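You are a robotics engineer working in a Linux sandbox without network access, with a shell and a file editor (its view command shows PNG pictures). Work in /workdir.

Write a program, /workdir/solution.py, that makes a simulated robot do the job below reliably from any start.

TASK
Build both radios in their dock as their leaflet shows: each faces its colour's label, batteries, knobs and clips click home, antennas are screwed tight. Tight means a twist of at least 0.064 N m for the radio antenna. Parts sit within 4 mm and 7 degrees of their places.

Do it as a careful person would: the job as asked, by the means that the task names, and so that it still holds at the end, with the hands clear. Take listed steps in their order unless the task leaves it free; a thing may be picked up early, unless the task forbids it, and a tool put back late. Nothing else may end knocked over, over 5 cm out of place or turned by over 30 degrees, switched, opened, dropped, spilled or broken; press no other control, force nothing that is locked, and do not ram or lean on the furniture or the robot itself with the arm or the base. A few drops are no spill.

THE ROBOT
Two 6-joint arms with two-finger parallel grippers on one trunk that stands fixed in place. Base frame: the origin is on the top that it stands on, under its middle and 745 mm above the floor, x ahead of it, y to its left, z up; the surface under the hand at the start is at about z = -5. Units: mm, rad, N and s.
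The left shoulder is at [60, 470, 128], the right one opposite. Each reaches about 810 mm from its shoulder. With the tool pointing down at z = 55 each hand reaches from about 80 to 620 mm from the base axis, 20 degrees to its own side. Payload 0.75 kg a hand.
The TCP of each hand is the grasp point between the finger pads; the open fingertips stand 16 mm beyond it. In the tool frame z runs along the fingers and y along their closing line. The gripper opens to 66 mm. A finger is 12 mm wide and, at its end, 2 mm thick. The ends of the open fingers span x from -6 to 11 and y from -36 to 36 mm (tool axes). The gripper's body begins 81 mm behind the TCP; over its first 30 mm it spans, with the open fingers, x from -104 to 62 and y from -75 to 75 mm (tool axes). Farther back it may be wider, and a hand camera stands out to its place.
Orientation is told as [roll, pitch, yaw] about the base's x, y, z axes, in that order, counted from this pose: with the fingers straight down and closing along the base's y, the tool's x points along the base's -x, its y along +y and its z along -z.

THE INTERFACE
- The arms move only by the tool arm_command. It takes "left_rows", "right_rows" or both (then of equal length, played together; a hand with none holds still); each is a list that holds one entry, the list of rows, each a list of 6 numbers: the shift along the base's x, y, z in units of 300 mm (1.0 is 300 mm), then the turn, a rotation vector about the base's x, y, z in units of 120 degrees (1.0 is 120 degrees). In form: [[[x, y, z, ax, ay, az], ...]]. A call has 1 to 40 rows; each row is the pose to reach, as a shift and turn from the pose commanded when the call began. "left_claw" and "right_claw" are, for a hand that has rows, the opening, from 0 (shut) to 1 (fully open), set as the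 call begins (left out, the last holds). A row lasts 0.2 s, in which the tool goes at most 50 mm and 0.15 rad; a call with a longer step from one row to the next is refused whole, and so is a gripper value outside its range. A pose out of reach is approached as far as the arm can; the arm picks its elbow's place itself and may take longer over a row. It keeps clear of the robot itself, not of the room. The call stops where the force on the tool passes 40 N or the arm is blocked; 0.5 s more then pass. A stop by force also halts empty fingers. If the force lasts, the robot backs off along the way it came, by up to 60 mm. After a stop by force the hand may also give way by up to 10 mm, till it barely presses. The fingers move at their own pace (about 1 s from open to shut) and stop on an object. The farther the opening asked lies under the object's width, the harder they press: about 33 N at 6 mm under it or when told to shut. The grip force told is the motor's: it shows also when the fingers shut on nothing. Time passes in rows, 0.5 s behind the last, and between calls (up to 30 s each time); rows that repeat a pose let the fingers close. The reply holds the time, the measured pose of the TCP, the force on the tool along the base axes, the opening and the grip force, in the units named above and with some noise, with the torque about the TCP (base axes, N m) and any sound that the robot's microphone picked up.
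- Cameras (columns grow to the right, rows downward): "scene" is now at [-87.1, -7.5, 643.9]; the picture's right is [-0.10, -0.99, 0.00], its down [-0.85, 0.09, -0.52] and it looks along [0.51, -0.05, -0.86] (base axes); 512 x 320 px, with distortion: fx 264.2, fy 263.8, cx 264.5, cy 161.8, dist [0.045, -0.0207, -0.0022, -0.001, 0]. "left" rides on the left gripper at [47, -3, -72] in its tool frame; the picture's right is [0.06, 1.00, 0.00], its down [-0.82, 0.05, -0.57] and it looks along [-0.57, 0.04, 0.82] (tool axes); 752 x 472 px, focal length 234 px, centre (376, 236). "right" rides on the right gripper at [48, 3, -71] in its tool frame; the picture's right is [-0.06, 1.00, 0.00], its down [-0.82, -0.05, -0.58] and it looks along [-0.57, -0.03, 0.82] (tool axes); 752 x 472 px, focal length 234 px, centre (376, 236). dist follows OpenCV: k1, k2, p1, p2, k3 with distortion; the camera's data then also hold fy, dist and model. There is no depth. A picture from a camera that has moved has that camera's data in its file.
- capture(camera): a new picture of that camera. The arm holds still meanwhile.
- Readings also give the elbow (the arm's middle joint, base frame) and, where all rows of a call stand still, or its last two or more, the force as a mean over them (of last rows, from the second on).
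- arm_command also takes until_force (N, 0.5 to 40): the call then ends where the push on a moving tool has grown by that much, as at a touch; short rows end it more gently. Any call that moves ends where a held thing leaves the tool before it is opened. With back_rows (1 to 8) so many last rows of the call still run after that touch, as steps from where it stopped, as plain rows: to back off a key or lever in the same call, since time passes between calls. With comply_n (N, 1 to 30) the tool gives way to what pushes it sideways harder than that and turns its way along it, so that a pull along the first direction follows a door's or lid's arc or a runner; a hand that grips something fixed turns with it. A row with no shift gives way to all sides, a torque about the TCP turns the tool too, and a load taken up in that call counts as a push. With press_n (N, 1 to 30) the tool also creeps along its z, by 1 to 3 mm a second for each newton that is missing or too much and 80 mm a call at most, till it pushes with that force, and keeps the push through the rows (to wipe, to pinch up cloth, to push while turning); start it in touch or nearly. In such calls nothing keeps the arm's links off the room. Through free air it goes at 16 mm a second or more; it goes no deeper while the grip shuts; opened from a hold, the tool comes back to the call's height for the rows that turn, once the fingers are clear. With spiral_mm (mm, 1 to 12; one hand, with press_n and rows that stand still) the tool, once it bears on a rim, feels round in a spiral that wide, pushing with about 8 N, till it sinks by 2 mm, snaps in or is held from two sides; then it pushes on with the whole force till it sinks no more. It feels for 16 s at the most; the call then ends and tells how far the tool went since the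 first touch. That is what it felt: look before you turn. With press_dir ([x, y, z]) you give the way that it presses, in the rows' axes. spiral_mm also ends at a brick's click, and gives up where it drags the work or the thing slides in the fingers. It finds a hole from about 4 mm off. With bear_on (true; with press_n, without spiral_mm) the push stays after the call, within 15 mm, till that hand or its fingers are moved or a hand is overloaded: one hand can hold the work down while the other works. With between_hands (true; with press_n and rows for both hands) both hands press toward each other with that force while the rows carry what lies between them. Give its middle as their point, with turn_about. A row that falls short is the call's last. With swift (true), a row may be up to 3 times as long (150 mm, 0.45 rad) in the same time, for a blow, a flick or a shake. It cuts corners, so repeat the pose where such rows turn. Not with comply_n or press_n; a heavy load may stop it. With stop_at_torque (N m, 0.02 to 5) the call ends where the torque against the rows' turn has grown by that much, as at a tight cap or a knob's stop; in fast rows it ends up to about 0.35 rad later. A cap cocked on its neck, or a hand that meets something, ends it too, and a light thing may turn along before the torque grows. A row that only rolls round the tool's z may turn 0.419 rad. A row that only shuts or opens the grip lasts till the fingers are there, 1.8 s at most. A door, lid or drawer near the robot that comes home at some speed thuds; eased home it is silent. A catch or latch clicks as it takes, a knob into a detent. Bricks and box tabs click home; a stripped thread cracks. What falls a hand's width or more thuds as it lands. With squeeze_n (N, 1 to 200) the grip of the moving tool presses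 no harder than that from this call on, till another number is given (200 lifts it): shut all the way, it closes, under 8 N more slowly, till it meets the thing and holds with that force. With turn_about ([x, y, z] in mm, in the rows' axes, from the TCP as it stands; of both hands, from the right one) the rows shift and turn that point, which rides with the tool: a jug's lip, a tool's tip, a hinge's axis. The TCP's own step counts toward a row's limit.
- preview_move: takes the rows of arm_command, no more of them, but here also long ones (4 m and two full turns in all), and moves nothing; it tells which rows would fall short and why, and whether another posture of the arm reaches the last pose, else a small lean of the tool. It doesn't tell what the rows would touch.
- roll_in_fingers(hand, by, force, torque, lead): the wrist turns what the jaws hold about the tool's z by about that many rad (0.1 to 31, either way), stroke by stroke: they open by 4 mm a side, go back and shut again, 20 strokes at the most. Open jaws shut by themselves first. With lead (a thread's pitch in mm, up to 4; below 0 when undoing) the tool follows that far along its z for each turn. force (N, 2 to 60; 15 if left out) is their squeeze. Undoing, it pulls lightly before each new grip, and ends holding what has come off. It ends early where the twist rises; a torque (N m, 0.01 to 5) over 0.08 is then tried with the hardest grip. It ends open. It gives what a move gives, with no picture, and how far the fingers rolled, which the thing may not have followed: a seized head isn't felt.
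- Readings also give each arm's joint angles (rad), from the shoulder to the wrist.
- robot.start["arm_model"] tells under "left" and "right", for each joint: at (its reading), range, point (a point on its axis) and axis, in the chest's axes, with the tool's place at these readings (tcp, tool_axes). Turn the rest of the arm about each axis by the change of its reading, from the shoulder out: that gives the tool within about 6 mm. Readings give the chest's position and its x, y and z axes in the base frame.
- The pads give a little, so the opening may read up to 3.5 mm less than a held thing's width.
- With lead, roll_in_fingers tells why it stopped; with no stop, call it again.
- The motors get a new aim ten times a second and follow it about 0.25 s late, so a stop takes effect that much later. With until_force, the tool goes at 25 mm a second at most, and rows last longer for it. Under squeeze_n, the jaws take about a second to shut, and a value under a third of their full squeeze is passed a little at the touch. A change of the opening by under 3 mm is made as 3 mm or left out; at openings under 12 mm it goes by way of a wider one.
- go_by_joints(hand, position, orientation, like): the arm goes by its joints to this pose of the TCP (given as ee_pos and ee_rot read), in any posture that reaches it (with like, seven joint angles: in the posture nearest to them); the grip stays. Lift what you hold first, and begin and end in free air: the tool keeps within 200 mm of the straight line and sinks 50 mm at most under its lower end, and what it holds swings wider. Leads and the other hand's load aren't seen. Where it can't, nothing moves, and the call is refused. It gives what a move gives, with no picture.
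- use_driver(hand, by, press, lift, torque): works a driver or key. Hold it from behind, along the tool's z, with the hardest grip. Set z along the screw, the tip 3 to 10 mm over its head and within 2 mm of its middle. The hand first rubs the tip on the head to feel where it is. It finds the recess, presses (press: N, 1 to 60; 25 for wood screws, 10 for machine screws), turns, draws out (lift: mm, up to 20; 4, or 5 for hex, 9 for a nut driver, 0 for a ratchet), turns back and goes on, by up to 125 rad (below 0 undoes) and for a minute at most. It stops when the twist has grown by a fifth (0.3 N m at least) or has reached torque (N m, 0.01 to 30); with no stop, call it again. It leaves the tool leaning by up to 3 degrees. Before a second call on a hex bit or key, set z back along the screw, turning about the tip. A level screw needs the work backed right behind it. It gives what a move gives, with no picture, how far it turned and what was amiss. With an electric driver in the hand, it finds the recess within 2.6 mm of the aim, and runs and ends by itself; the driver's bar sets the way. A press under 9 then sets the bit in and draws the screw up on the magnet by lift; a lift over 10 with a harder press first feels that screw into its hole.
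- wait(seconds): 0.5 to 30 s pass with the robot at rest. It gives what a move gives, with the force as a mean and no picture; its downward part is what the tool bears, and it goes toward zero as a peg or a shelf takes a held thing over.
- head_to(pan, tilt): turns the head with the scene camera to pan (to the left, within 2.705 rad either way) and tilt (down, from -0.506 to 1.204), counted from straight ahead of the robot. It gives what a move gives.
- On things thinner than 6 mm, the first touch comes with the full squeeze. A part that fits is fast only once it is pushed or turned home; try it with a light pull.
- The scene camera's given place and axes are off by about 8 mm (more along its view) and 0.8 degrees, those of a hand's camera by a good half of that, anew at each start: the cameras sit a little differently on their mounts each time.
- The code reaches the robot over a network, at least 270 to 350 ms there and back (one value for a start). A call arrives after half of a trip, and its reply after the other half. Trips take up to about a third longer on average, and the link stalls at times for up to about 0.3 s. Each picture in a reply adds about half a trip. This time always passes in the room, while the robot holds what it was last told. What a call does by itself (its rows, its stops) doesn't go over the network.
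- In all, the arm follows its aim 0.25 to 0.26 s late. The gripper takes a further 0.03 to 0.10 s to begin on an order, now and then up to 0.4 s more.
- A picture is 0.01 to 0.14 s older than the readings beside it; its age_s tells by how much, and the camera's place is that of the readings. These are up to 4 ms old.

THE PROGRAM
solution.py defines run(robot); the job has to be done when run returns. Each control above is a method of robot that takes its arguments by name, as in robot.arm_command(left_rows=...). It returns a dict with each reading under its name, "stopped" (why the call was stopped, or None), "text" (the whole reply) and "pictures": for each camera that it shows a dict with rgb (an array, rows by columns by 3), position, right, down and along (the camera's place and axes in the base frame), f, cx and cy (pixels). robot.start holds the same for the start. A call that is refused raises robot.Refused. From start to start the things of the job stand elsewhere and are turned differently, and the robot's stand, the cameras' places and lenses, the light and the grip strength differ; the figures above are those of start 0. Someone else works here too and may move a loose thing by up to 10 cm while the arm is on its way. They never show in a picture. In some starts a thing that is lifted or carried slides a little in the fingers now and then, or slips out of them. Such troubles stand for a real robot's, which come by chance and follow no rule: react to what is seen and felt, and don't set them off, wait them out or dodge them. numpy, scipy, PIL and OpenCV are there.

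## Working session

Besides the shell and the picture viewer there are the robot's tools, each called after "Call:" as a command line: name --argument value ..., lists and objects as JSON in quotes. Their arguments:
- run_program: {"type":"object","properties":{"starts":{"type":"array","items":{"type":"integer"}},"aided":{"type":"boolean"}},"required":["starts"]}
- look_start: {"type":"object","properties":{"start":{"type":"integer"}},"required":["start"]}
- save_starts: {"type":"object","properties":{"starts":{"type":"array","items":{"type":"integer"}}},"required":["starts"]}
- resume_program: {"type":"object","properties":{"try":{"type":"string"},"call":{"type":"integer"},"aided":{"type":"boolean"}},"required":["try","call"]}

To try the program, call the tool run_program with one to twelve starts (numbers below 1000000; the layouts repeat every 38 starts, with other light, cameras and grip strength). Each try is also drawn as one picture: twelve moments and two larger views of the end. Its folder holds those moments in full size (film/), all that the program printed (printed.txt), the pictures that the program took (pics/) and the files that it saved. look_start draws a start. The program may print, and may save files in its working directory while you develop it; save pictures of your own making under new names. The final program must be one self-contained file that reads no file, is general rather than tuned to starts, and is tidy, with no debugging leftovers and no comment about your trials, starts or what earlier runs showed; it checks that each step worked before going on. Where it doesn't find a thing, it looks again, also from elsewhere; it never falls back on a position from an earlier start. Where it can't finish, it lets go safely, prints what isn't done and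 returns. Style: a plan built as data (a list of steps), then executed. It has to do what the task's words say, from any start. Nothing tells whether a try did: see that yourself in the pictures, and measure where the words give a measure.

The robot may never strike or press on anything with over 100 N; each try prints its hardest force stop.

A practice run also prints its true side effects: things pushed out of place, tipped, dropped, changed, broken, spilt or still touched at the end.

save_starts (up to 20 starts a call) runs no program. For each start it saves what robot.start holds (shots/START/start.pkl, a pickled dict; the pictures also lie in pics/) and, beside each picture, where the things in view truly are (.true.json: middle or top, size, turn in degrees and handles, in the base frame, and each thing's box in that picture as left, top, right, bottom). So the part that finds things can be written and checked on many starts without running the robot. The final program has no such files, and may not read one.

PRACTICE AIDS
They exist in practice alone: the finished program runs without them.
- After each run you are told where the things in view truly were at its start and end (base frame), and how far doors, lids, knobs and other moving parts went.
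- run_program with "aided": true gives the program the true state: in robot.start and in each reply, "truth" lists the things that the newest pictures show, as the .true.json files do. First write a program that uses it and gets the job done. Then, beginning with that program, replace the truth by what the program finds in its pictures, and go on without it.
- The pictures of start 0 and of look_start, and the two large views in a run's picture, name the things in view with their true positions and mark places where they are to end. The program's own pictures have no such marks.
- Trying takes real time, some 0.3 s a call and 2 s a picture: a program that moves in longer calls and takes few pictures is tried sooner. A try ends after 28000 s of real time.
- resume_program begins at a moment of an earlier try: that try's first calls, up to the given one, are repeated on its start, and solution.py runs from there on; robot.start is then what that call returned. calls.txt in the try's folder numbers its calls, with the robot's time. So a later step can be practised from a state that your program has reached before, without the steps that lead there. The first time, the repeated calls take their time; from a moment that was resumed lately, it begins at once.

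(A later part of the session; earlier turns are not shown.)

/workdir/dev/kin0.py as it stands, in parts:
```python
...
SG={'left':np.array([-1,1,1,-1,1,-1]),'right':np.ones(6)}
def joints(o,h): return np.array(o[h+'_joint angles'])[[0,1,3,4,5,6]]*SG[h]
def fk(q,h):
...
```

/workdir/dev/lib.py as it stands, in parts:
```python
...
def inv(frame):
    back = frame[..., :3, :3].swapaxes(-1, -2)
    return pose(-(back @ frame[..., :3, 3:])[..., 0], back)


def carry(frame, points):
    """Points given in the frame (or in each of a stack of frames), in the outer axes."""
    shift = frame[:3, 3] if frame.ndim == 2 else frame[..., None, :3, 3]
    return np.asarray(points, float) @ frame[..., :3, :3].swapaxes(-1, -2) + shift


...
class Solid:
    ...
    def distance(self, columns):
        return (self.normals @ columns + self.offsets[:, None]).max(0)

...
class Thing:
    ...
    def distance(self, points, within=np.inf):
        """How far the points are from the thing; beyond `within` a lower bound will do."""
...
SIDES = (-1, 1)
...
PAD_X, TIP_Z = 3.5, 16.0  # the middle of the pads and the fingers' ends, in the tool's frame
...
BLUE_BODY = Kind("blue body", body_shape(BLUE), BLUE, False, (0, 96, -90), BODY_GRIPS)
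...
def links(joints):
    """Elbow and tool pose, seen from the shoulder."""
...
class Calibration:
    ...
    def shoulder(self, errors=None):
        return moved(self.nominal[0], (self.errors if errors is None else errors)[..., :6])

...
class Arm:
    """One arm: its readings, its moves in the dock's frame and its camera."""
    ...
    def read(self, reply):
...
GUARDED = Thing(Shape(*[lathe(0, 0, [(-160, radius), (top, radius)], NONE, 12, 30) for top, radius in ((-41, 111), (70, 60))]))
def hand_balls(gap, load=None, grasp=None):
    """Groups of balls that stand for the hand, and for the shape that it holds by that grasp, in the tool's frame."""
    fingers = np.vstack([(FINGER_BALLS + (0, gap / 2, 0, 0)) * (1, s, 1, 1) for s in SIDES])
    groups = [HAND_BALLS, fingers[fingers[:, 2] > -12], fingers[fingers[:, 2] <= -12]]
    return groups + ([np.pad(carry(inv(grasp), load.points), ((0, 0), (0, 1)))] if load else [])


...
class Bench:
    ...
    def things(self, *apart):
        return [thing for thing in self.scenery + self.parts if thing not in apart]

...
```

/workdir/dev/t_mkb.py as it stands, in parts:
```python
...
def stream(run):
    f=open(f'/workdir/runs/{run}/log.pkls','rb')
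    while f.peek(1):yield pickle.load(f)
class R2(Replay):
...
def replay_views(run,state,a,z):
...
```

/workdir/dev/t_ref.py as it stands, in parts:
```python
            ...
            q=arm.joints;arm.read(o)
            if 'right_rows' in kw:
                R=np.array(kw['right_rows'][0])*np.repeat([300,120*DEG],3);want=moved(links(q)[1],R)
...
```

```bash
cd /workdir; tail -50 runs/034_start13/trace.txt | cut -c1-220; echo; tail -70 runs/034_start14/trace.txt | cut -c1-220
```

```text
  entered (-15.2 -1.6 -1.3) (-1.3 4.9 4.7)
  #235 battery 0.94 moved (0.1 0 -1 -0.6 1.3 0.6) true (31.8 8.3 104.5) err (0.8 0.9 0.5) tilt 3/2
  #235 blue body 0.79 true (48.5 0.8 20.5) err (1 2.2 -0.5) tilt 1/2
trim 5 (7.1 0.7 4.1) (0.1 -0.3 0.1)
  entered (-4.5 -0.4 0.1) (0.3 2.4 2.2)
trim 5 (6.2 0.7 2.4) (-0.1 0 0.2)
  entered (-0.1 -0.2 -4.3) (0.1 0.6 1.6)
  entered (-0.1 -0.2 -4.3) (0.1 0.5 1.1)
  entered (-0.2 -0.2 -14.2) (-2.4 6.2 -2.7)
  lowered (-0.5 0.1 -0.3 0 0.4 0.3) (2.8 -9 11.2) inf
  pressed 12 0 (-0.8 1.1 -0.6 -0.1 0.1 0.6) (-0.5 6.2 15.1)
  pressed 20 0 (-0.7 1.1 -0.8 -0.1 0.3 0.6) (4.5 -5.7 28.2)
  pressed 28 0 (-0.8 1.1 -0.7 -0.1 0.3 0.6) (4 -4 33.5)
  pressed 30 0 (-0.8 2 -1.4 -0.2 0.8 0.8) (-3.2 14.4 26.2)
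  pressed 32 0 (-0.5 3 -1.7 -0.2 0.8 1) (0.1 5 31.3)
  [259 arm_command] stopped in row 5 (left hand): the force on the tool passed its limit at 40 N (the readings are from after the stop); the commanded pose is now the measured one
  pressed 34 0 (-0.6 3.4 -2.4 -0.2 1 1.1) (3.7 -8.8 7.7)
trim 5 (-1.4 0 -3.1) (-0.4 0.9 0.3)
  pressed 12 0 (0 -0.7 -0.4 0.6 0 -0.3) (3.6 -9 17.7)
  pressed 20 0 (-0.5 -0.5 -0.7 0.6 0.2 0) (0.9 -4 21.3)
  pressed 28 0 (-1.8 -0.7 -0.3 1 0.5 0) (-2.5 3.8 25.8)
  pressed 30 0 (-0.7 -0.6 -0.8 1.2 0.7 -0.2) (-0.2 -3.2 26.7)
  [276 arm_command] stopped in row 5 (left hand): the force on the tool passed its limit at 40 N (the readings are from after the stop); the commanded pose is now the measured one
  pressed 32 0 (-0.3 1.1 -0.2 1.1 0.8 -0.1) (0.7 -3.3 1.6)
  pressed 34 0 (-0.1 -0.8 -0.9 1.2 1.2 -0.1) (2.4 -7.8 32.2)
! row 1 steps farther than a row can; nothing moved
!! row 1 steps farther than a row can; nothing moved
== battery 1 right 2.86 last (0 0 1) lean [2, 2] (48, 60, 0.5) 
! row 1 steps farther than a row can; nothing moved
!! row 1 steps farther than a row can; nothing moved
== battery 1 right 2.86 last (0 0 1) lean [2, 2] (48, 60, 0.5) 
! row 1 steps farther than a row can; nothing moved
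!! row 1 steps farther than a row can; nothing moved
== battery 1 right 2.86 last (0 0 1) lean [2, 2] (48, 60, 0.5) 
! row 1 steps farther than a row can; nothing moved
!! row 1 steps farther than a row can; nothing moved
== battery 1 right 2.86 last (0 0 1) lean [2, 2] (48, 60, 0.5) 
! row 1 steps farther than a row can; nothing moved
!! row 1 steps farther than a row can; nothing moved
== battery 1 right 2.86 last (0 0 1) lean [2, 2] (48, 60, 0.5) 
! row 1 steps farther than a row can; nothing moved
!! row 1 steps farther than a row can; nothing moved
== battery 1 right 2.86 last (0 0 1) lean [2, 2] (48, 60, 0.5) 
! row 1 steps farther than a row can; nothing moved
!! row 1 steps farther than a row can; nothing moved
== battery 1 right 2.86 last (0 0 1) lean [2, 2] (48, 60, 0.5) 
! row 1 steps farther than a row can; nothing moved
!! row 1 steps farther than a row can; nothing moved
FAILED 3 row 1 steps farther than a row can; nothing moved
peak MB 932 cpu 85.58

  parked (-1.3 0.8 -0.5 0 0 0.2) (-0.6 1.1 2.7)
== yellow body -1 left 3.88 (-0.1 -199.8 -11.1) (0 0 1) lean [21, 75] (56, 66.0, 1.0) 
  #89 yellow body 0.62 true (-49.5 -228.7 15.7) err (0.6 -0.4 5.2) tilt 90/96
  confirm 0.69 121.04 
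  gripped 55.6 (-0.3 0 -1.1 -0.2 0.2 0)
  #99 yellow body 0.91 moved (-1.4 0.1 0.9 -0.5 -7.1 1.3) true (15.6 -201.6 32) err (-0.9 -0.3 -0.6) tilt 7/8
  parked (-0.7 -0.5 0.2 0.2 0.1 0) (0.4 2.3 4.8)
== yellow body -1 left 1.3 last (0 0 1) lean [0, 0] (22, 34, 0.0) 
  #106 yellow body 0.93 true (-1.5 -199.9 -10.5) err (-0.2 0.4 -0.5) tilt 0/0
  confirm 0.83 123.41 
  gripped 21.3 (-0.3 0 0.6 0 0.3 0)
  #115 yellow body 0.87 moved (0.2 0 -0.5 0.1 0 -0.3) true (-50.2 -2.8 69.5) err (-0.2 0.4 0.5) tilt 1/1
  #117 yellow body 0.87 moved (0 0 0 0.1 0 0) true (-47.3 1.1 47.5) err (-0.6 -0.5 0.6) tilt 1/0
trim 5 (-0.6 -0.1 -1.1) (0.2 0 0.2)
  entered (0 0.6 -8) (-0.9 0.4 0.7)
  lowered (0.3 0.6 0.6 0 0.1 0.3) (0.2 -1.4 13.1) inf
  #128 yellow body 0.90 true (-49.9 0.6 19.5) err (0 0.5 0.5) tilt 0/1
cpu 84.01
saved state1.pkl at call 128
  found blue body (367.9 -171.3 18.9) 0.65/0.75 tilt 90 err 2.0
== blue body 1 right 12.63 (333.9 13.5 27.7) (-1 -0.1 0) lean [12, 12] (24.5, 34, 0) SKEW
  #137 blue body 0.59 true (363.9 -111.1 17.7) err (0.1 -1.2 1.3) tilt 90/90
  confirm 0.52 258.67 
! the blue body is not where it was
!! the blue body is not where it was
  found blue body (367.2 -171.5 19.3) 0.69/0.87 tilt 90 err 2.3
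== blue body 1 right 12.62 (333.9 13.2 27.3) (-1 -0.1 0) lean [11, 11] (24.5, 34, 0) SKEW
  #151 blue body 0.80 true (363.9 -111.1 17.5) err (0.1 -1.4 1.8) tilt 90/90
  confirm 0.58 253.36 
  [152 arm_command] stopped in row 5 (right hand): the force on the tool passed its limit at 55 N (the readings are from after the stop); the commanded pose is now the measured one
! the right arm was stopped in row 5 (right hand): the force on the tool passed its limit at 55 N (the readings are from after the stop); the commanded pose is now the measured one
!! the right arm was stopped in row 5 (right hand): the force on the tool passed its limit at 55 N (the readings are from after the stop); the commanded pose is now the measured one
== blue body 1 right 12.62 (333.9 13.4 27.1) (-1 -0.1 0) lean [11, 11] (24.5, 34, 0) SKEW
  #157 blue body 0.79 true (364.9 -112.1 17.4) err (-0.9 -0.5 1.9) tilt 90/90
  confirm 0.59 247.1 
  [158 arm_command] stopped in row 5 (right hand): the force on the tool passed its limit at 49 N (the readings are from after the stop); the commanded pose is now the measured one
! the right arm was stopped in row 5 (right hand): the force on the tool passed its limit at 49 N (the readings are from after the stop); the commanded pose is now the measured one
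!! the right arm was stopped in row 5 (right hand): the force on the tool passed its limit at 49 N (the readings are from after the stop); the commanded pose is now the measured one
== blue body 1 right 12.61 (333.9 13.5 27.1) (-1 -0.1 0) lean [11, 11] (24.5, 34, 0) SKEW
  #163 blue body 0.73 true (364.8 -112.1 17.5) err (-0.7 -0.6 2.2) tilt 90/90
  confirm 0.56 251.97 
  [164 arm_command] stopped in row 5 (right hand): the force on the tool passed its limit at 47 N (the readings are from after the stop); the commanded pose is now the measured one
! the right arm was stopped in row 5 (right hand): the force on the tool passed its limit at 47 N (the readings are from after the stop); the commanded pose is now the measured one
!! the right arm was stopped in row 5 (right hand): the force on the tool passed its limit at 47 N (the readings are from after the stop); the commanded pose is now the measured one
== blue body 1 right 12.61 (333.9 13.5 27.1) (-1 -0.1 0) lean [12, 12] (24.5, 34, 0) SKEW
  #169 blue body 0.75 true (364.7 -111.1 17.5) err (-0.6 -1.6 2.4) tilt 90/90
  confirm 0.56 251.28 
  [170 arm_command] stopped in row 5 (right hand): the force on the tool passed its limit at 53 N (the readings are from after the stop); the commanded pose is now the measured one
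! the right arm was stopped in row 5 (right hand): the force on the tool passed its limit at 53 N (the readings are from after the stop); the commanded pose is now the measured one
!! the right arm was stopped in row 5 (right hand): the force on the tool passed its limit at 53 N (the readings are from after the stop); the commanded pose is now the measured one
== blue body 1 right 12.61 (333.9 13.6 27.1) (-1 -0.1 0) lean [12, 12] (24.5, 34, 0) SKEW
  #175 blue body 0.78 true (364.7 -111.1 17.4) err (-0.6 -1.6 2.6) tilt 90/90
  confirm 0.56 248.66 
  [176 arm_command] stopped in row 5 (right hand): the force on the tool passed its limit at 51 N (the readings are from after the stop); the commanded pose is now the measured one
! the right arm was stopped in row 5 (right hand): the force on the tool passed its limit at 51 N (the readings are from after the stop); the commanded pose is now the measured one
!! the right arm was stopped in row 5 (right hand): the force on the tool passed its limit at 51 N (the readings are from after the stop); the commanded pose is now the measured one
== blue body 1 right 12.61 (333.9 13.6 27.1) (-1 -0.1 0) lean [12, 12] (24.5, 34, 0) SKEW
  #181 blue body 0.81 true (364.8 -111.1 17.5) err (-0.7 -1.7 2.6) tilt 90/90
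  confirm 0.59 248.89 
  [182 arm_command] stopped in row 5 (right hand): the force on the tool passed its limit at 55 N (the readings are from after the stop); the commanded pose is now the measured one
! the right arm was stopped in row 5 (right hand): the force on the tool passed its limit at 55 N (the readings are from after the stop); the commanded pose is now the measured one
!! the right arm was stopped in row 5 (right hand): the force on the tool passed its limit at 55 N (the readings are from after the stop); the commanded pose is now the measured one
== blue body 1 right 12.61 (333.9 13.5 27.1) (-1 -0.1 0) lean [12, 12] (24.5, 34, 0) SKEW
  #187 blue body 0.76 true (364.8 -111.1 17.3) err (-0.6 -1.6 2.8) tilt 90/90
  confirm 0.56 252.84 
  [188 arm_command] stopped in row 5 (right hand): the force on the tool passed its limit at 49 N (the readings are from after the stop); the commanded pose is now the measured one
! the right arm was stopped in row 5 (right hand): the force on the tool passed its limit at 49 N (the readings are from after the stop); the commanded pose is now the measured one
!! the right arm was stopped in row 5 (right hand): the force on the tool passed its limit at 49 N (the readings are from after the stop); the commanded pose is now the measured one
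FAILED 1 the right arm was stopped in row 5 (right hand): the force on the tool passed its limit at 49 N (the readings are from after the stop); the commanded pose is now the measured one
peak MB 494 cpu 107.38
```

```bash
cd /workdir; grep -n -A75 'state3' runs/034_start13/trace.txt | cut -c1-200 | head -75; cat > dev/t_q.py <<'EOF'
from t_mkb import *
run,a,z=sys.argv[1],int(sys.argv[2]),int(sys.argv[3])
L=stream(run);st=next(L)[2];arms=[Arm(R2(st),s) for s in SIDES]
for i,(n,kw,o) in enumerate(L,1):
    if i>z:break
    if n=='capture' or i<a:continue
    arm=arms['right_rows' in kw];arm.read(o);rows=np.array(kw[arm.name+'_rows'][0])
    print(i,arm.name,len(rows),'last',rows[-1]*np.repeat([300,120],3),'q',arm.joints,'real',np.array(o[arm.name+'_joint angles']),arm.force,arm.gap)
EOF
cd dev; python t_q.py 034_start13 262 290
```

```text
61:saved state3.pkl at call 139
62-== battery 1 left 8.59 (-160.1 12.3 7.4) (0.3 1 0) lean [44, 45] (48, 54, 3.5) 
63-  #141 battery 0.87 true (4.2 108.1 7.6) err (-0.5 0.6 0.2) tilt 90/90
64-  confirm 0.76 145.81 
65-  gripped 47.4 (0.6 0 -1 -0.1 0.2 0)
66-  #150 battery 0.84 moved (0.5 -0.1 0.1 -0.4 -0.3 0.5) true (-157.9 10.9 56.1) err (0.3 -0.5 0.4) tilt 89/89
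67-  parked (-1.5 -0.6 0.6 -0.2 0.1 0.6) (-1.9 3.7 14.1)
68-== battery 1 left 3.8 (-149.9 70.1 -0.6) (0 0 1) lean [15, 75] (48, 60, 1.5) 
69-  #157 battery 1.00 true (-161.1 12.7 7.9) err (-0.6 0.1 0.5) tilt 90/91
70-  confirm 0.95 204.55 
71-  gripped 47.4 (-0.1 0 -1.8 0.1 -0.2 0)
72-  #164 battery 1.00 moved (0.2 -0.1 -0.2 0.2 -0.1 -0.3) true (-149.8 63.5 38.5) err (-0.2 -0.7 0.5) tilt 1/1
73-  parked (-1.3 -0.1 0.3 -0.1 0.1 0.3) (-3 2 7.6)
74-== battery 1 left 1.71 last (0 0 1) lean [0, 0] (48, 60, 0.5) 
75-  #172 battery 1.00 true (-151.8 70.9 -0.5) err (0.1 0.5 0) tilt 0/0
76-  confirm 0.88 76.41 
77-  gripped 47.4 (0.4 0 -0.3 -0.3 0.2 0)
78-  #182 battery 0.97 moved (0 -0.1 -1.5 -0.8 -0.2 -0.1) true (66.1 19.3 131.8) err (0.6 1.5 0.2) tilt 15/15
79-  #182 blue body 0.79 true (49.6 1.5 19.5) err (0.7 0.3 0.5) tilt 0/0
80-  #184 battery 0.99 moved (-0.1 0 0.2 -0.1 -0.2 -0.1) true (39.4 11 96.5) err (0.6 1.1 0.3) tilt 0/0
81-  #184 blue body 0.34 true (43.3 1.2 23.5) err (6.8 1.3 -3.5) tilt 8/0
82-trim 5 (12 1.2 4.5) (-0.1 0.2 0.2)
83-  entered (-10.9 -1.3 0.7) (-1.3 2.2 10.4)
84-trim 5 (12.2 1.6 4.4) (-0.1 0.1 0.1)
85-  entered (-12.3 -1.7 0.6) (-0.9 1.3 3.8)
86-trim 5 (11 1.3 4.3) (0 0.4 0)
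87-  entered (-11.1 -1.1 0.4) (-2.9 9.7 15.6)
88-  #209 battery 1.00 moved (0 0 0.1 0.2 0.4 -0.1) true (38.8 10.2 105.5) err (0.8 1 0.1) tilt 1/1
89-  #209 blue body 0.88 true (50 1.5 19.5) err (0.8 1.4 0.5) tilt 0/1
90-trim 5 (13.7 2.4 4.6) (-0.1 0.4 0.2)
91-  entered (-11.6 -0.4 -1.8) (-5.8 11.9 20.2)
92-  entered (-10.4 0 -1.5) (-1.8 5.9 24.1)
93-trim 5 (11.8 1.6 6.1) (0 0.3 0.1)
94-  entered (-9.4 -1.4 -1.4) (0 3.1 13.2)
95-trim 5 (15.1 1.8 6.3) (0.1 0.1 0.1)
96-  entered (-15.2 -1.6 -1.3) (-1.3 4.9 4.7)
97-  #235 battery 0.94 moved (0.1 0 -1 -0.6 1.3 0.6) true (31.8 8.3 104.5) err (0.8 0.9 0.5) tilt 3/2
98-  #235 blue body 0.79 true (48.5 0.8 20.5) err (1 2.2 -0.5) tilt 1/2
99-trim 5 (7.1 0.7 4.1) (0.1 -0.3 0.1)
100-  entered (-4.5 -0.4 0.1) (0.3 2.4 2.2)
101-trim 5 (6.2 0.7 2.4) (-0.1 0 0.2)
102-  entered (-0.1 -0.2 -4.3) (0.1 0.6 1.6)
103-  entered (-0.1 -0.2 -4.3) (0.1 0.5 1.1)
104-  entered (-0.2 -0.2 -14.2) (-2.4 6.2 -2.7)
105-  lowered (-0.5 0.1 -0.3 0 0.4 0.3) (2.8 -9 11.2) inf
106-  pressed 12 0 (-0.8 1.1 -0.6 -0.1 0.1 0.6) (-0.5 6.2 15.1)
107-  pressed 20 0 (-0.7 1.1 -0.8 -0.1 0.3 0.6) (4.5 -5.7 28.2)
108-  pressed 28 0 (-0.8 1.1 -0.7 -0.1 0.3 0.6) (4 -4 33.5)
109-  pressed 30 0 (-0.8 2 -1.4 -0.2 0.8 0.8) (-3.2 14.4 26.2)
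110-  pressed 32 0 (-0.5 3 -1.7 -0.2 0.8 1) (0.1 5 31.3)
111-  [259 arm_command] stopped in row 5 (left hand): the force on the tool passed its limit at 40 N (the readings are from after the stop); the commanded pose is now the measured one
112-  pressed 34 0 (-0.6 3.4 -2.4 -0.2 1 1.1) (3.7 -8.8 7.7)
113-trim 5 (-1.4 0 -3.1) (-0.4 0.9 0.3)
114-  pressed 12 0 (0 -0.7 -0.4 0.6 0 -0.3) (3.6 -9 17.7)
115-  pressed 20 0 (-0.5 -0.5 -0.7 0.6 0.2 0) (0.9 -4 21.3)
116-  pressed 28 0 (-1.8 -0.7 -0.3 1 0.5 0) (-2.5 3.8 25.8)
117-  pressed 30 0 (-0.7 -0.6 -0.8 1.2 0.7 -0.2) (-0.2 -3.2 26.7)
118-  [276 arm_command] stopped in row 5 (left hand): the force on the tool passed its limit at 40 N (the readings are from after the stop); the commanded pose is now the measured one
119-  pressed 32 0 (-0.3 1.1 -0.2 1.1 0.8 -0.1) (0.7 -3.3 1.6)
120-  pressed 34 0 (-0.1 -0.8 -0.9 1.2 1.2 -0.1) (2.4 -7.8 32.2)
121-! row 1 steps farther than a row can; nothing moved
122-!! row 1 steps farther than a row can; nothing moved
123-== battery 1 right 2.86 last (0 0 1) lean [2, 2] (48, 60, 0.5) 
124-! row 1 steps farther than a row can; nothing moved
125-!! row 1 steps farther than a row can; nothing moved
126-== battery 1 right 2.86 last (0 0 1) lean [2, 2] (48, 60, 0.5) 
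127-! row 1 steps farther than a row can; nothing moved
128-!! row 1 steps farther than a row can; nothing moved
129-== battery 1 right 2.86 last (0 0 1) lean [2, 2] (48, 60, 0.5) 
130-! row 1 steps farther than a row can; nothing moved
131-!! row 1 steps farther than a row can; nothing moved
132-== battery 1 right 2.86 last (0 0 1) lean [2, 2] (48, 60, 0.5) 
133-! row 1 steps farther than a row can; nothing moved
134-!! row 1 steps farther than a row can; nothing moved
135-== battery 1 right 2.86 last (0 0 1) lean [2, 2] (48, 60, 0.5) 
262 left 6 last [-4.5   2.6  58.97 -8.95 -3.65  0.25] q [-1.21  0.62  0.8   0.02  1.52 -1.47] real [ 1.21  0.62  0.    0.81 -0.02  1.52  1.47] [  5.7 -14.7   3.8] 60.2
264 left 17 last [ -5.23  -4.2   -0.72   6.24 -17.15 -89.41] q [-1.2   0.63  0.77 -0.03  1.54  0.13] real [ 1.2   0.63  0.    0.77  0.04  1.55 -0.13] [-3.3  5.9 -3.6] 0.0
265 left 4 last [  2.23  -1.99 -20.87   3.41   1.44  -0.19] q [-1.2   0.69  0.71 -0.04  1.6   0.14] real [ 1.2   0.69  0.    0.7   0.04  1.6  -0.14] [-6.1 12.3 -4.3] 0.0
266 left 2 last [ 0.48 -0.53 -0.25 -0.43 -0.58 -0.01] q [-1.2   0.69  0.71 -0.04  1.59  0.14] real [ 1.2   0.69  0.    0.71  0.04  1.59 -0.14] [ 1.1 -4.1  2.6] 0.0
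267 left 2 last [ 0.83  0.9  -2.33  0.32 -0.13 -0.03] q [-1.2   0.69  0.72 -0.03  1.58  0.14] real [ 1.2   0.69  0.    0.72  0.03  1.58 -0.14] [-2.4  7.  -3.1] 0.0
268 left 2 last [-0.27 -0.21  1.94 -0.02  0.02 -0.11] q [-1.2   0.69  0.72 -0.03  1.59  0.14] real [ 1.2   0.69  0.    0.72  0.03  1.59 -0.14] [-3.5 10.  -5.2] 0.0
269 left 2 last [ 0.62 -1.54  2.12 -0.62 -0.22  0.02] q [-1.2   0.69  0.71 -0.03  1.59  0.14] real [ 1.2   0.69  0.    0.71  0.03  1.59 -0.14] [-4.  10.1 -3.5] 0.0
270 left 2 last [-0.57  0.14 -2.4   0.17  0.2   0.  ] q [-1.2   0.69  0.71 -0.03  1.58  0.14] real [ 1.2   0.69  0.    0.71  0.03  1.59 -0.14] [ 0.3 -1.2  1.4] 0.0
271 left 8 last [ -0.05   1.61 -26.16   1.5    0.66   0.43] q [-1.2   0.69  0.78 -0.04  1.53  0.14] real [ 1.2   0.69  0.    0.78  0.04  1.53 -0.14] [ 3.1 -8.6 11.2] 0.0
272 left 5 last [ -2.76   2.42 -13.58   2.1    0.43   0.02] q [-1.2   0.69  0.79 -0.03  1.52  0.14] real [ 1.2   0.69  0.    0.79  0.03  1.52 -0.14] [ 3.6 -9.  17.7] 0.0
273 left 5 last [  0.47   3.36 -13.27   1.96   0.4    0.01] q [-1.2   0.69  0.79 -0.02  1.53  0.13] real [ 1.2   0.69  0.    0.79  0.02  1.52 -0.13] [ 0.9 -4.  21.3] 0.0
274 left 5 last [  0.38   3.09 -13.14   1.96   0.41   0.  ] q [-1.21  0.69  0.79 -0.02  1.53  0.13] real [ 1.21  0.69  0.    0.79  0.02  1.53 -0.13] [-2.5  3.8 25.8] 0.0
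275 left 5 last [ 0.94 -0.92 -3.42  0.5   0.11 -0.01] q [-1.21  0.69  0.78 -0.01  1.54  0.13] real [ 1.21  0.69  0.    0.78  0.01  1.54 -0.13] [-0.2 -3.2 26.7] 0.0
276 left 5 last [ 0.47  0.21 -3.33  0.49  0.1  -0.  ] q [-1.21  0.7   0.76 -0.02  1.55  0.13] real [ 1.2   0.7   0.    0.76  0.02  1.55 -0.13] [ 0.7 -3.3  1.6] 0.0
277 left 5 last [ -2.7    8.62 -49.01   6.53   2.33   0.18] q [-1.21  0.71  0.75 -0.01  1.56  0.13] real [ 1.21  0.71  0.    0.75  0.01  1.56 -0.13] [ 2.4 -7.8 32.2] 0.0
```

View /workdir/runs/034_start14/film.png

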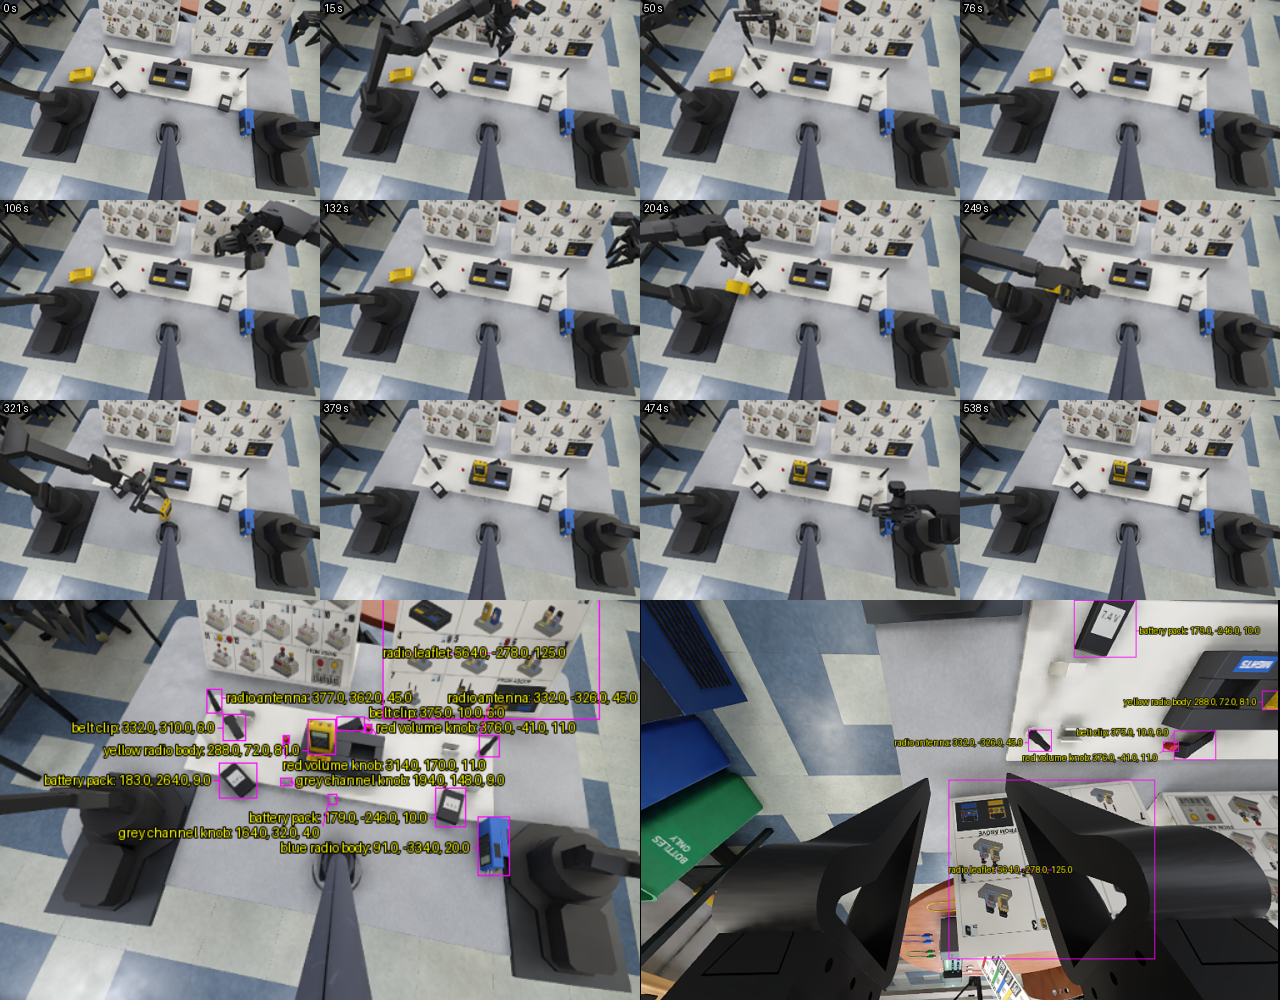

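```bash
cd /workdir; cat src/e_room.py; cd dev; python t_q.py 034_start14 149 160; ls ../runs/034_start14/film
```

```text
# ---------------------------------------------------------------- keeping clear

def finger_balls():
    """Balls (x, y, z, radius) on the skin of a finger; y counts outward from the pad."""
    sections = np.array([(-70, -25, 25, 6, 30), (-50, -31, 30, 6, 28), (-35, -26, 24, 5, 25),
                         (-15, -16.5, 16.5, 3, 17), (0, -9, 13, 1.2, 10), (16, -2, 9, 0, 2.5)])
    balls = []
    for z in (16, 12, 8, 4, 0, -5, -10, -15, -22, -29, -36, -44, -52, -61):
        x0, x1, y0, y1 = (np.interp(z, sections[:, 0], column) for column in sections.T[1:])
        spacing = 6 - (z - 16) / 10
        across = [(x, y) for x in np.linspace(x0, x1, int((x1 - x0) / spacing) + 2) for y in (y0, y1)]
        along = [(x, y) for x in (x0, x1) for y in np.linspace(y0, y1, int((y1 - y0) / spacing) + 2)[1:-1]]
        balls += [(x, y, z, 0) for x, y in across + along]
    return np.array(balls)


FINGER_BALLS = finger_balls()
HAND_BALLS = np.array([(x, y, -85, 20) for x in (-22, 0, 22) for y in np.linspace(-63, 63, 7)]
                      + [(x, y, -115, 29) for x in (-54, -79, -104) for y in (-13, 13)]
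                      + [(0, 0, z, 40) for z in (-115, -145, -175, -205)] + [(47, 0, -82, 19)])
FOREARM_SHARES, FOREARM_RADIUS = np.linspace(0, .9, 8)[:, None], 42.0
TRUNK = Shape(lathe(0, 0, [(-20, 58), (50, 58)], spacing=30), lathe(0, 0, [(0, 35), (700, 35)], spacing=30))
ARM_BASE = Shape(box((-200, 104), (-104, 104), (-150, -107), spacing=50),
                 *[lathe(0, 0, [(-128, radius), (top, radius)], spacing=30) for top, radius in ((-98, 104), (-47, 78), (50, 58))])

# where the robot does not let a hand go, seen from that arm's shoulder
GUARDED = Thing(Shape(*[lathe(0, 0, [(-160, radius), (top, radius)], NONE, 12, 30) for top, radius in ((-41, 111), (70, 60))]))


def hand_balls(gap, load=None, grasp=None):
    """Groups of balls that stand for the hand, and for the shape that it holds by that grasp, in the tool's frame."""
    fingers = np.vstack([(FINGER_BALLS + (0, gap / 2, 0, 0)) * (1, s, 1, 1) for s in SIDES])
    groups = [HAND_BALLS, fingers[fingers[:, 2] > -12], fingers[fingers[:, 2] <= -12]]
    return groups + ([np.pad(carry(inv(grasp), load.points), ((0, 0), (0, 1)))] if load else [])


def room_for(centres, radii, things, within):
    """For each set of balls, how far it stays from the table and the things, up to `within`."""
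    room = np.minimum((centres[..., 2] - radii).min(-1) - TABLE_Z, within)
    reach, columns = within + np.max(radii), np.ascontiguousarray(centres.swapaxes(1, 2))
    low, high = columns.min(2), columns.max(2)
    for thing in things:
        corners = carry(thing.pose, list(itertools.product(*zip(thing.shape.low, thing.shape.high))))
        near = (room > -25) & (low < corners.max(0) + reach).all(1) & (high > corners.min(0) - reach).all(1)
        if near.any():
            room[near] = np.minimum(room[near], (thing.distance(centres[near], reach) - radii).min(-1))
    return room


def hand_room(tools, balls, things, within=15.0):
    room = np.full(len(tools), float(within))
    for group in balls:
        open_ = room > -25
        room[open_] = np.minimum(room[open_], room_for(carry(tools[open_], group[:, :3]), group[:, 3], things, within))
    return room


def forearm(arm, joints):
    elbows, wrists = arm.model.elbow(joints), carry(arm.model.tool(joints), [-Z * HAND])
    return elbows[:, None] * (1 - FOREARM_SHARES) + wrists * FOREARM_SHARES


def arm_room(arm, joints, balls, things, within=15.0):
    room = np.minimum(hand_room(arm.model.tool(joints), balls, things, within),
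                      room_for(forearm(arm, joints), FOREARM_RADIUS, things, within))
    tools, hand = links(joints)[1], np.vstack(balls[:3])
    near = length(tools[:, :2, 3]) < 270
    if near.any():
        room[near] = np.minimum(room[near], 2 * (GUARDED.distance(carry(tools[near], hand[:, :3]), 50) - hand[:, 3]).min(1))
    return room


def arm_as_things(arm):
    """Coarse hulls around an arm's links, for the other arm to keep off."""
    star = np.array(list(itertools.product((-1, 1), repeat=3))) * .85
    balls, elbow = np.vstack(hand_balls(arm.gap)), arm.model.elbow(arm.joints)
    hand = carry(arm.tool, (balls[:, None, :3] + star * (balls[:, None, 3:] + 3)).reshape(-1, 3))
    limbs = [np.vstack([end + star * FOREARM_RADIUS for end in (elbow, other)])
             for other in (carry(arm.tool, -Z * HAND), arm.model.shoulder()[:3, 3])]
    return [Thing(Shape(Solid(corners, spacing=30))) for corners in [hand] + limbs]


def low_ways(arm, goal, count=500):
    """Ways to the goal for a load that should not have far to fall; the lowest and shortest come first."""
    shares, by_joints = np.linspace(0, 1, 21), arm.model.tool(np.linspace(arm.joints, goal, 21))
    start, end = by_joints[[0, -1]]
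    a, b, ways = start[:3, 3], end[:3, 3], []
    for k in range(count):
        bends = a + np.sort(DICE.uniform(-.3, 1.3, (2, 1)), 0).clip(0, 1) * (b - a)
        bends += DICE.uniform((-140, -140, 0), (140, 140, 170), (2, 3)) * DICE.uniform(0, 1, 3) * min(k / 100, 1)
        corners = np.array([a, *bends, b])
        marks = np.r_[0, np.cumsum(length(np.diff(corners, axis=0)) + 1)]
        places = np.stack([np.interp(shares * marks[-1], marks, column) for column in corners.T], 1)
        turns = (by_joints if k % 2 else moved(start, shares[:, None] * change(start, end)))[:, :3, :3]
        ways.append(((marks[-1] + 300) * places[:, 2].mean(), pose(places, turns)))
    joints = arm.model.joints(arm.eased(np.array([way for _, way in sorted(ways, key=lambda way: way[0])])))
    joints[:, 0], joints[:, -1] = arm.joints, goal
    return joints[within_limits(joints[:, 2:-2]).all(1) & (np.abs(np.diff(joints, axis=1)).max((1, 2)) < .45), 1:]


def find_way(arm, goal, balls, things):
    """Joint angles to pass on a free way to the goal, or None."""
    ends = np.array([arm.joints, goal])
    room_at_ends = np.minimum(arm_room(arm, ends, balls, things, 20) - 1.5, 18)
    tips = arm.model.tool(ends)[:, :3, 3]

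    def clear(joints):
        away = length(arm.model.tool(joints)[:, None, :3, 3] - tips)
        needed = np.minimum((room_at_ends + .15 * np.maximum(away - 10, 0)).min(1), 18)
        return (within_limits(joints) | (away.min(1) < 60)) & (arm_room(arm, joints, balls, things, 20) >= needed)

    def free(a, b):
        return clear(np.linspace(a, b, int(np.max(np.abs(b - a) * (6, 6, 5, 2, 2.5, 1.3)) * 6) + 2)).all()

    def raised(joints, by):
        higher = arm.model.joints(moved(arm.model.tool(joints), np.r_[Z * by, 0, 0, 0]))
        higher[[3, 5]] = np.where(np.abs(higher - joints)[[3, 5]].max() < 1, higher[[3, 5]], joints[[3, 5]])
        return higher.clip(*EASY_RANGE)

    if arm.load:
        ways = low_ways(arm, goal)
        for station in (9, 4, 14, 1, 17, 7, 12):
            ways = ways[clear(ways[:, station])] if len(ways) else ways
        for way in ways[:20]:
            if all(free(a, b) for a, b in zip([ends[0], *way], way)):
                return way
    if free(*ends):
        return [goal]
    for up, down in ((60, 0), (0, 60), (60, 60), (130, 0), (0, 130), (130, 60), (60, 130), (130, 130), (220, 220)):
        corners = [ends[0], raised(ends[0], up), raised(goal, down), goal]
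        if all(free(a, b) for a, b in zip(corners, corners[1:])):
            return corners[1:]
    trees = [[[end]] for end in ends]
    for k in range(1500):
        tree, other = trees[k % 2], trees[1 - k % 2]
        branch = tree[DICE.integers(len(tree))]
        twig = (raised(branch[-1], DICE.uniform(0, 200)) + DICE.normal(size=6) * (.2, .1, .1, .3, .1, .6) * DICE.uniform()
                + DICE.uniform(-.3, .4) * np.array([0, -1, 1, 0, 0, 0])).clip(*EASY_RANGE)
        if free(branch[-1], twig):
            tree.append([*branch, twig])
            for onward in sorted(other, key=lambda onward: length(onward[-1] - twig) + len(onward))[:2]:
                if free(twig, onward[-1]):
                    return (onward + tree[-1][::-1] if k % 2 else tree[-1] + onward[::-1])[1:]
    return None
150 right 8 last [ -4.78  -8.95 -91.48 -22.72  -8.08 -16.86] q [ 1.43 -0.37  2.49 -0.08  1.22  1.46] real [ 1.43 -0.37  0.    2.49 -0.08  1.22  1.46] [ 1.  -0.5  2.2] 33.9
152 right 5 last [  2.63  -7.   -27.54  -0.49   0.05   0.73] q [ 1.43 -0.35  2.54 -0.08  1.15  1.46] real [ 1.43 -0.35  0.    2.54 -0.08  1.15  1.45] [-0.8 -0.1  6. ] 34.3
153 right 3 last [ 0.36  2.45  2.67  0.85 -0.12 -0.  ] q [ 1.43 -0.36  2.54 -0.08  1.15  1.45] real [ 1.43 -0.35  0.    2.54 -0.08  1.15  1.45] [ 1.1 -0.1 -3.7] 37.1
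154 right 2 last [0. 0. 0. 0. 0. 0.] q [ 1.43 -0.36  2.54 -0.08  1.15  1.46] real [ 1.43 -0.36  0.    2.54 -0.08  1.15  1.46] [ 0.4 -0.2 -3.4] 39.9
155 right 7 last [ 0.04  8.71 53.67  0.85 -0.24 -0.26] q [ 1.43 -0.44  2.4  -0.08  1.36  1.45] real [ 1.43 -0.44  0.    2.4  -0.08  1.36  1.45] [-0.1  0.  -3.5] 39.9
156 right 4 last [  1.87  -8.26 -39.38  -2.19   0.    -0.06] q [ 1.43 -0.39  2.48 -0.09  1.24  1.46] real [ 1.43 -0.39  0.    2.48 -0.09  1.24  1.46] [-0.9  0.6  3. ] 33.9
158 right 5 last [ -0.22  -8.4  -33.84  -1.05   0.59   0.27] q [ 1.41 -0.34  2.53 -0.08  1.15  1.44] real [ 1.41 -0.34  0.    2.53 -0.08  1.15  1.44] [0.1 0.2 6.2] 34.3
159 right 3 last [ 0.4   2.45  2.68  0.85 -0.14  0.  ] q [ 1.42 -0.35  2.53 -0.09  1.16  1.45] real [ 1.42 -0.35  0.    2.53 -0.09  1.16  1.45] [ 0.2  0.7 -3.2] 37.1
160 right 2 last [0. 0. 0. 0. 0. 0.] q [ 1.42 -0.35  2.53 -0.09  1.15  1.45] real [ 1.42 -0.35  0.    2.53 -0.09  1.15  1.45] [ 0.4  0.8 -3.2] 40.2
00_0s.png
01_15s.png
02_50s.png
03_76s.png
04_106s.png
05_132s.png
06_204s.png
07_249s.png
08_321s.png
09_379s.png
10_474s.png
11_538s.png
```

```bash
cd /workdir/dev; python - <<'EOF'
import cv2,numpy as np
a=cv2.imread('/workdir/runs/034_start14/v0151.jpg');b=cv2.imread('/workdir/runs/034_start14/film/10_474s.png');c=cv2.imread('/workdir/runs/034_start14/film/11_538s.png')
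print(a.shape,b.shape)
h,w=b.shape[:2]
b=cv2.resize(b[int(h*.4):,int(w*.62):],(500,400),interpolation=cv2.INTER_CUBIC);c=cv2.resize(c[int(h*.4):,int(w*.62):],(500,400),interpolation=cv2.INTER_CUBIC)
g=lambda i:(255*(i/255.)**.6).astype(np.uint8)
cv2.imwrite('/workdir/pics/a.png',np.hstack([g(a),np.vstack([g(b),g(c)])]))
EOF
cat > t_14.py <<'EOF'
from t_mkb import *
b=replay_views('034_start14',1,150,152);a=b.arms[1]
print(a.joints,a.gap);T=a.tool;print(T)
S=a.model.shoulder();print('shoulder',S[:3,3])
for name,g in zip('hand tips roots'.split(),hand_balls(a.gap)):
    c=carry(T,g[:,:3])
    for t in b.things():
        d=t.distance(c,50)-g[:,3]
        if d.min()<25:print(name,getattr(getattr(t,'kind',0),'name',[k for k,v in vars(lib).items() if v is t or v is t.shape]),'%.1f'%d.min(),g[d.argmin()],carry(inv(S),c[d.argmin()]))
    c=carry(links(a.joints)[1],g[:,:3]);d=GUARDED.distance(c,50)-g[:,3];print(name,'guard',d.min(),c[d.argmin()])
print([ (t['name'],t['centre'],t['yaw'],t['tilt']) for t in b.T if 'blue' in t['name']])
for p in b.parts:
    if p.kind is BLUE_BODY:print(p.pose, carry(inv(p.pose)@T,[(PAD_X,s*17,16) for s in SIDES]))
EOF
python t_14.py
```

```text
(800, 1000, 3) (400, 640, 3)
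[ 1.43 -0.35  2.54 -0.08  1.15  1.46] 34.3
[[   0.06   -0.98    0.19  349.09]
 [  -1.     -0.06    0.01 -171.08]
 [   0.     -0.19   -0.98   59.66]
 [   0.      0.      0.      1.  ]]
shoulder [ 508.03 -192.41  127.03]
hand guard 28.37428596195072 [ 86.57 167.16  50.22]
tips blue body 0.7 [ -2.   -17.15  16.     0.  ] [ 32.06 138.17 -78.97]
tips guard 16.954351968146426 [ 22.44 125.97 -51.65]
roots guard 12.221651035841901 [ 15.19 122.   -31.73]
[('blue radio body', [91.0, -333.0, 20.0], -62.0, 90)]
[[  -0.03    1.      0.06  364.03]
 [   0.01    0.06   -1.   -112.31]
 [  -1.     -0.03   -0.01   19.05]
 [   0.      0.      0.      1.  ]] [[-28.75   0.75  61.05]
 [-21.42 -32.45  61.18]]
```

View /workdir/pics/a.png

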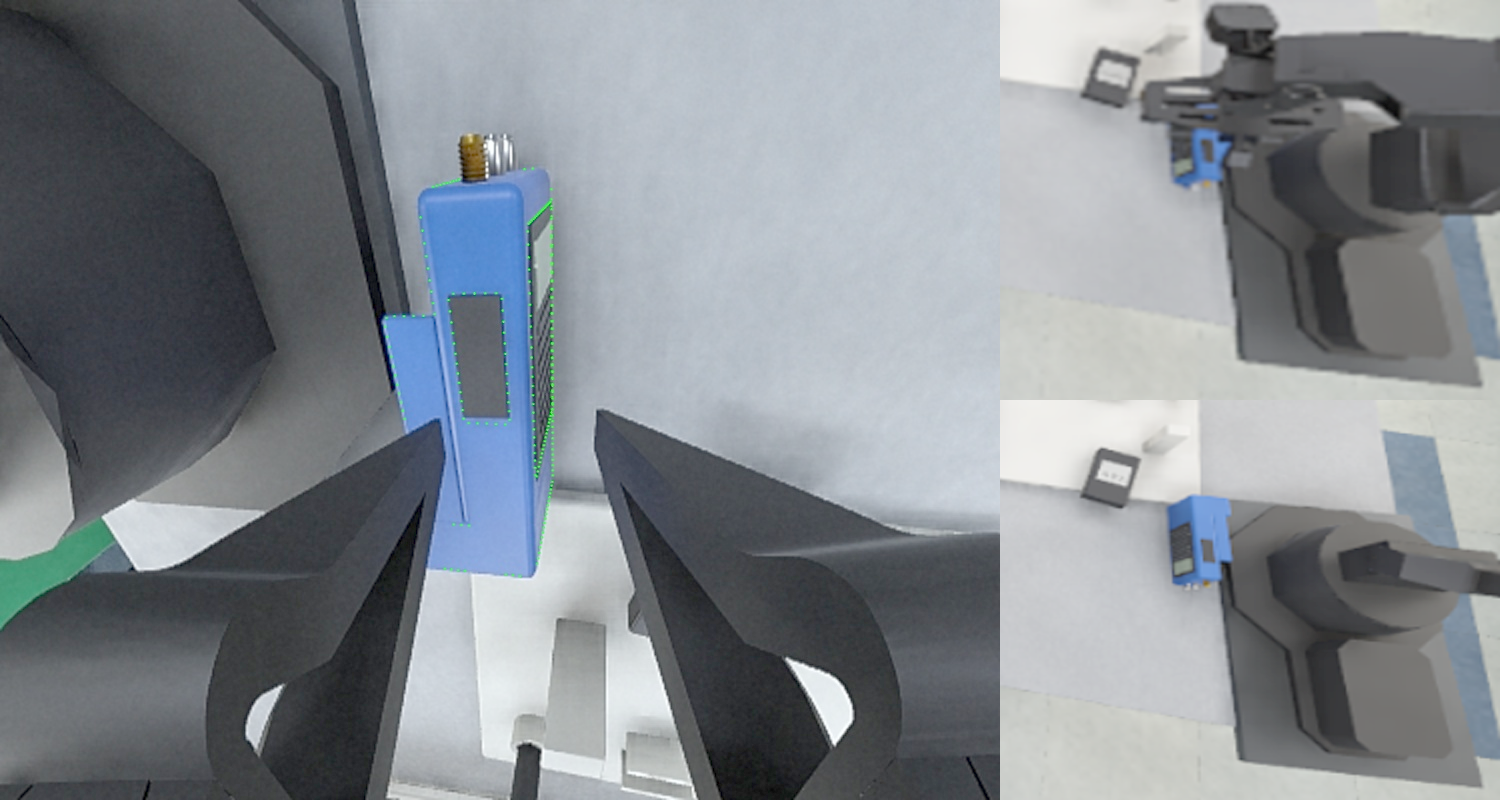

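```bash
cd /workdir; grep -n -B7 -A1 '^!! the grey knob lies' runs/034_start21/trace.txt | grep -v '^[0-9]*-! ' | cut -c1-170 | head -80
```

```text
80-cpu 80.11
81-saved state4.pkl at call 156
82-  found grey knob (-184.4 121.6 8.1) 0.79/0.96 tilt 89 hole 0.07 err 0.8
83-== grey knob -1 left 8.33 (-225 -10 0.1) (0 0 1) lean [46, 45] (14.8, 26.8, 3.0) 
84-  #165 grey knob 0.92 true (-174.5 127.5 7.5) err (-0.3 -0.5 0.7) tilt 90/90
85-  confirm 0.6 45.15 0.53
87:!! the grey knob lies the other way round
88-== grey knob -1 left 6.02 (-175 -30 0.1) (0 0 1) lean [30, 60] (14.8, 26.8, 1.5) 
89-  #167 grey knob 0.89 true (-193.5 116.5 7.5) err (-0.4 -0.3 0.6) tilt 90/90
90-  confirm 0.41 42.27 0.09
92:!! the grey knob lies the other way round
93-== grey knob -1 left 6.72 (-225 -10 0.1) (0 0 1) lean [45, 45] (14.8, 26.8, 1.5) 
94-  #169 grey knob 0.88 true (-174.5 127.6 7.5) err (-0.3 -0.5 0.7) tilt 90/90
95-  confirm 0.46 50.92 0.57
97:!! the grey knob lies the other way round
98-== grey knob -1 left 6.13 (-175 -30 0.1) (0 0 1) lean [30, 60] (14.8, 26.8, 1.5) 
99-  #171 grey knob 0.89 true (-193.5 116.4 7.5) err (-0.4 -0.3 0.6) tilt 90/90
100-  confirm 0.34 44.38 0.1
102:!! the grey knob lies the other way round
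103-== grey knob -1 left 8.02 (-225 -10 0.1) (0 0 1) lean [45, 45] (14.8, 26.8, 3.0) 
104-  #173 grey knob 0.69 true (-174.6 127.7 7.4) err (-0.3 -0.4 0.6) tilt 90/90
105-  confirm 0.36 49.83 0.54
107:!! the grey knob lies the other way round
108-== grey knob -1 left 6.26 (-175 -30 0.1) (0 0 1) lean [30, 60] (14.8, 26.8, 1.5) 
109-  #175 grey knob 0.94 true (-193.5 116.4 7.6) err (-0.4 -0.4 0.6) tilt 90/91
110-  confirm 0.58 43.06 0.1
112:!! the grey knob lies the other way round
113-== grey knob -1 left 9.28 (-202.9 40.6 7.3) (0.3 -1 0) lean [1, 1] (17.3, 26.8, 0) SKEW
--
153-  gripped 13.3 (-0.9 0 0.4 0.1 -0.2 0)
154-  #278 grey knob 1.00 moved (0.2 0 0.2 0.1 -0.6 -0.1) true (247.9 -28.9 35.5) err (-0.5 -0.9 0.5) tilt 179/0
155-  parked (1.1 -1.3 0.3 -0.1 -0.1 -0.3) (-0.8 -1.8 9.9)
156-== grey knob 1 right 1.45 last (0 0 1) lean [0, 0] (14.8, 26.8, 0.0) 
157-  #285 grey knob 0.97 true (251 -31 0.5) err (-0.2 0.2 -0.4) tilt 180/0
158-  confirm 0.81 52.23 0.79
160:!! the grey knob lies the other way round
161-== grey knob 1 right 4.73 (210.6 -87.2 7.3) (-1 -0.3 0) lean [45, 45] (14.8, 26.8, 3.0) 
```

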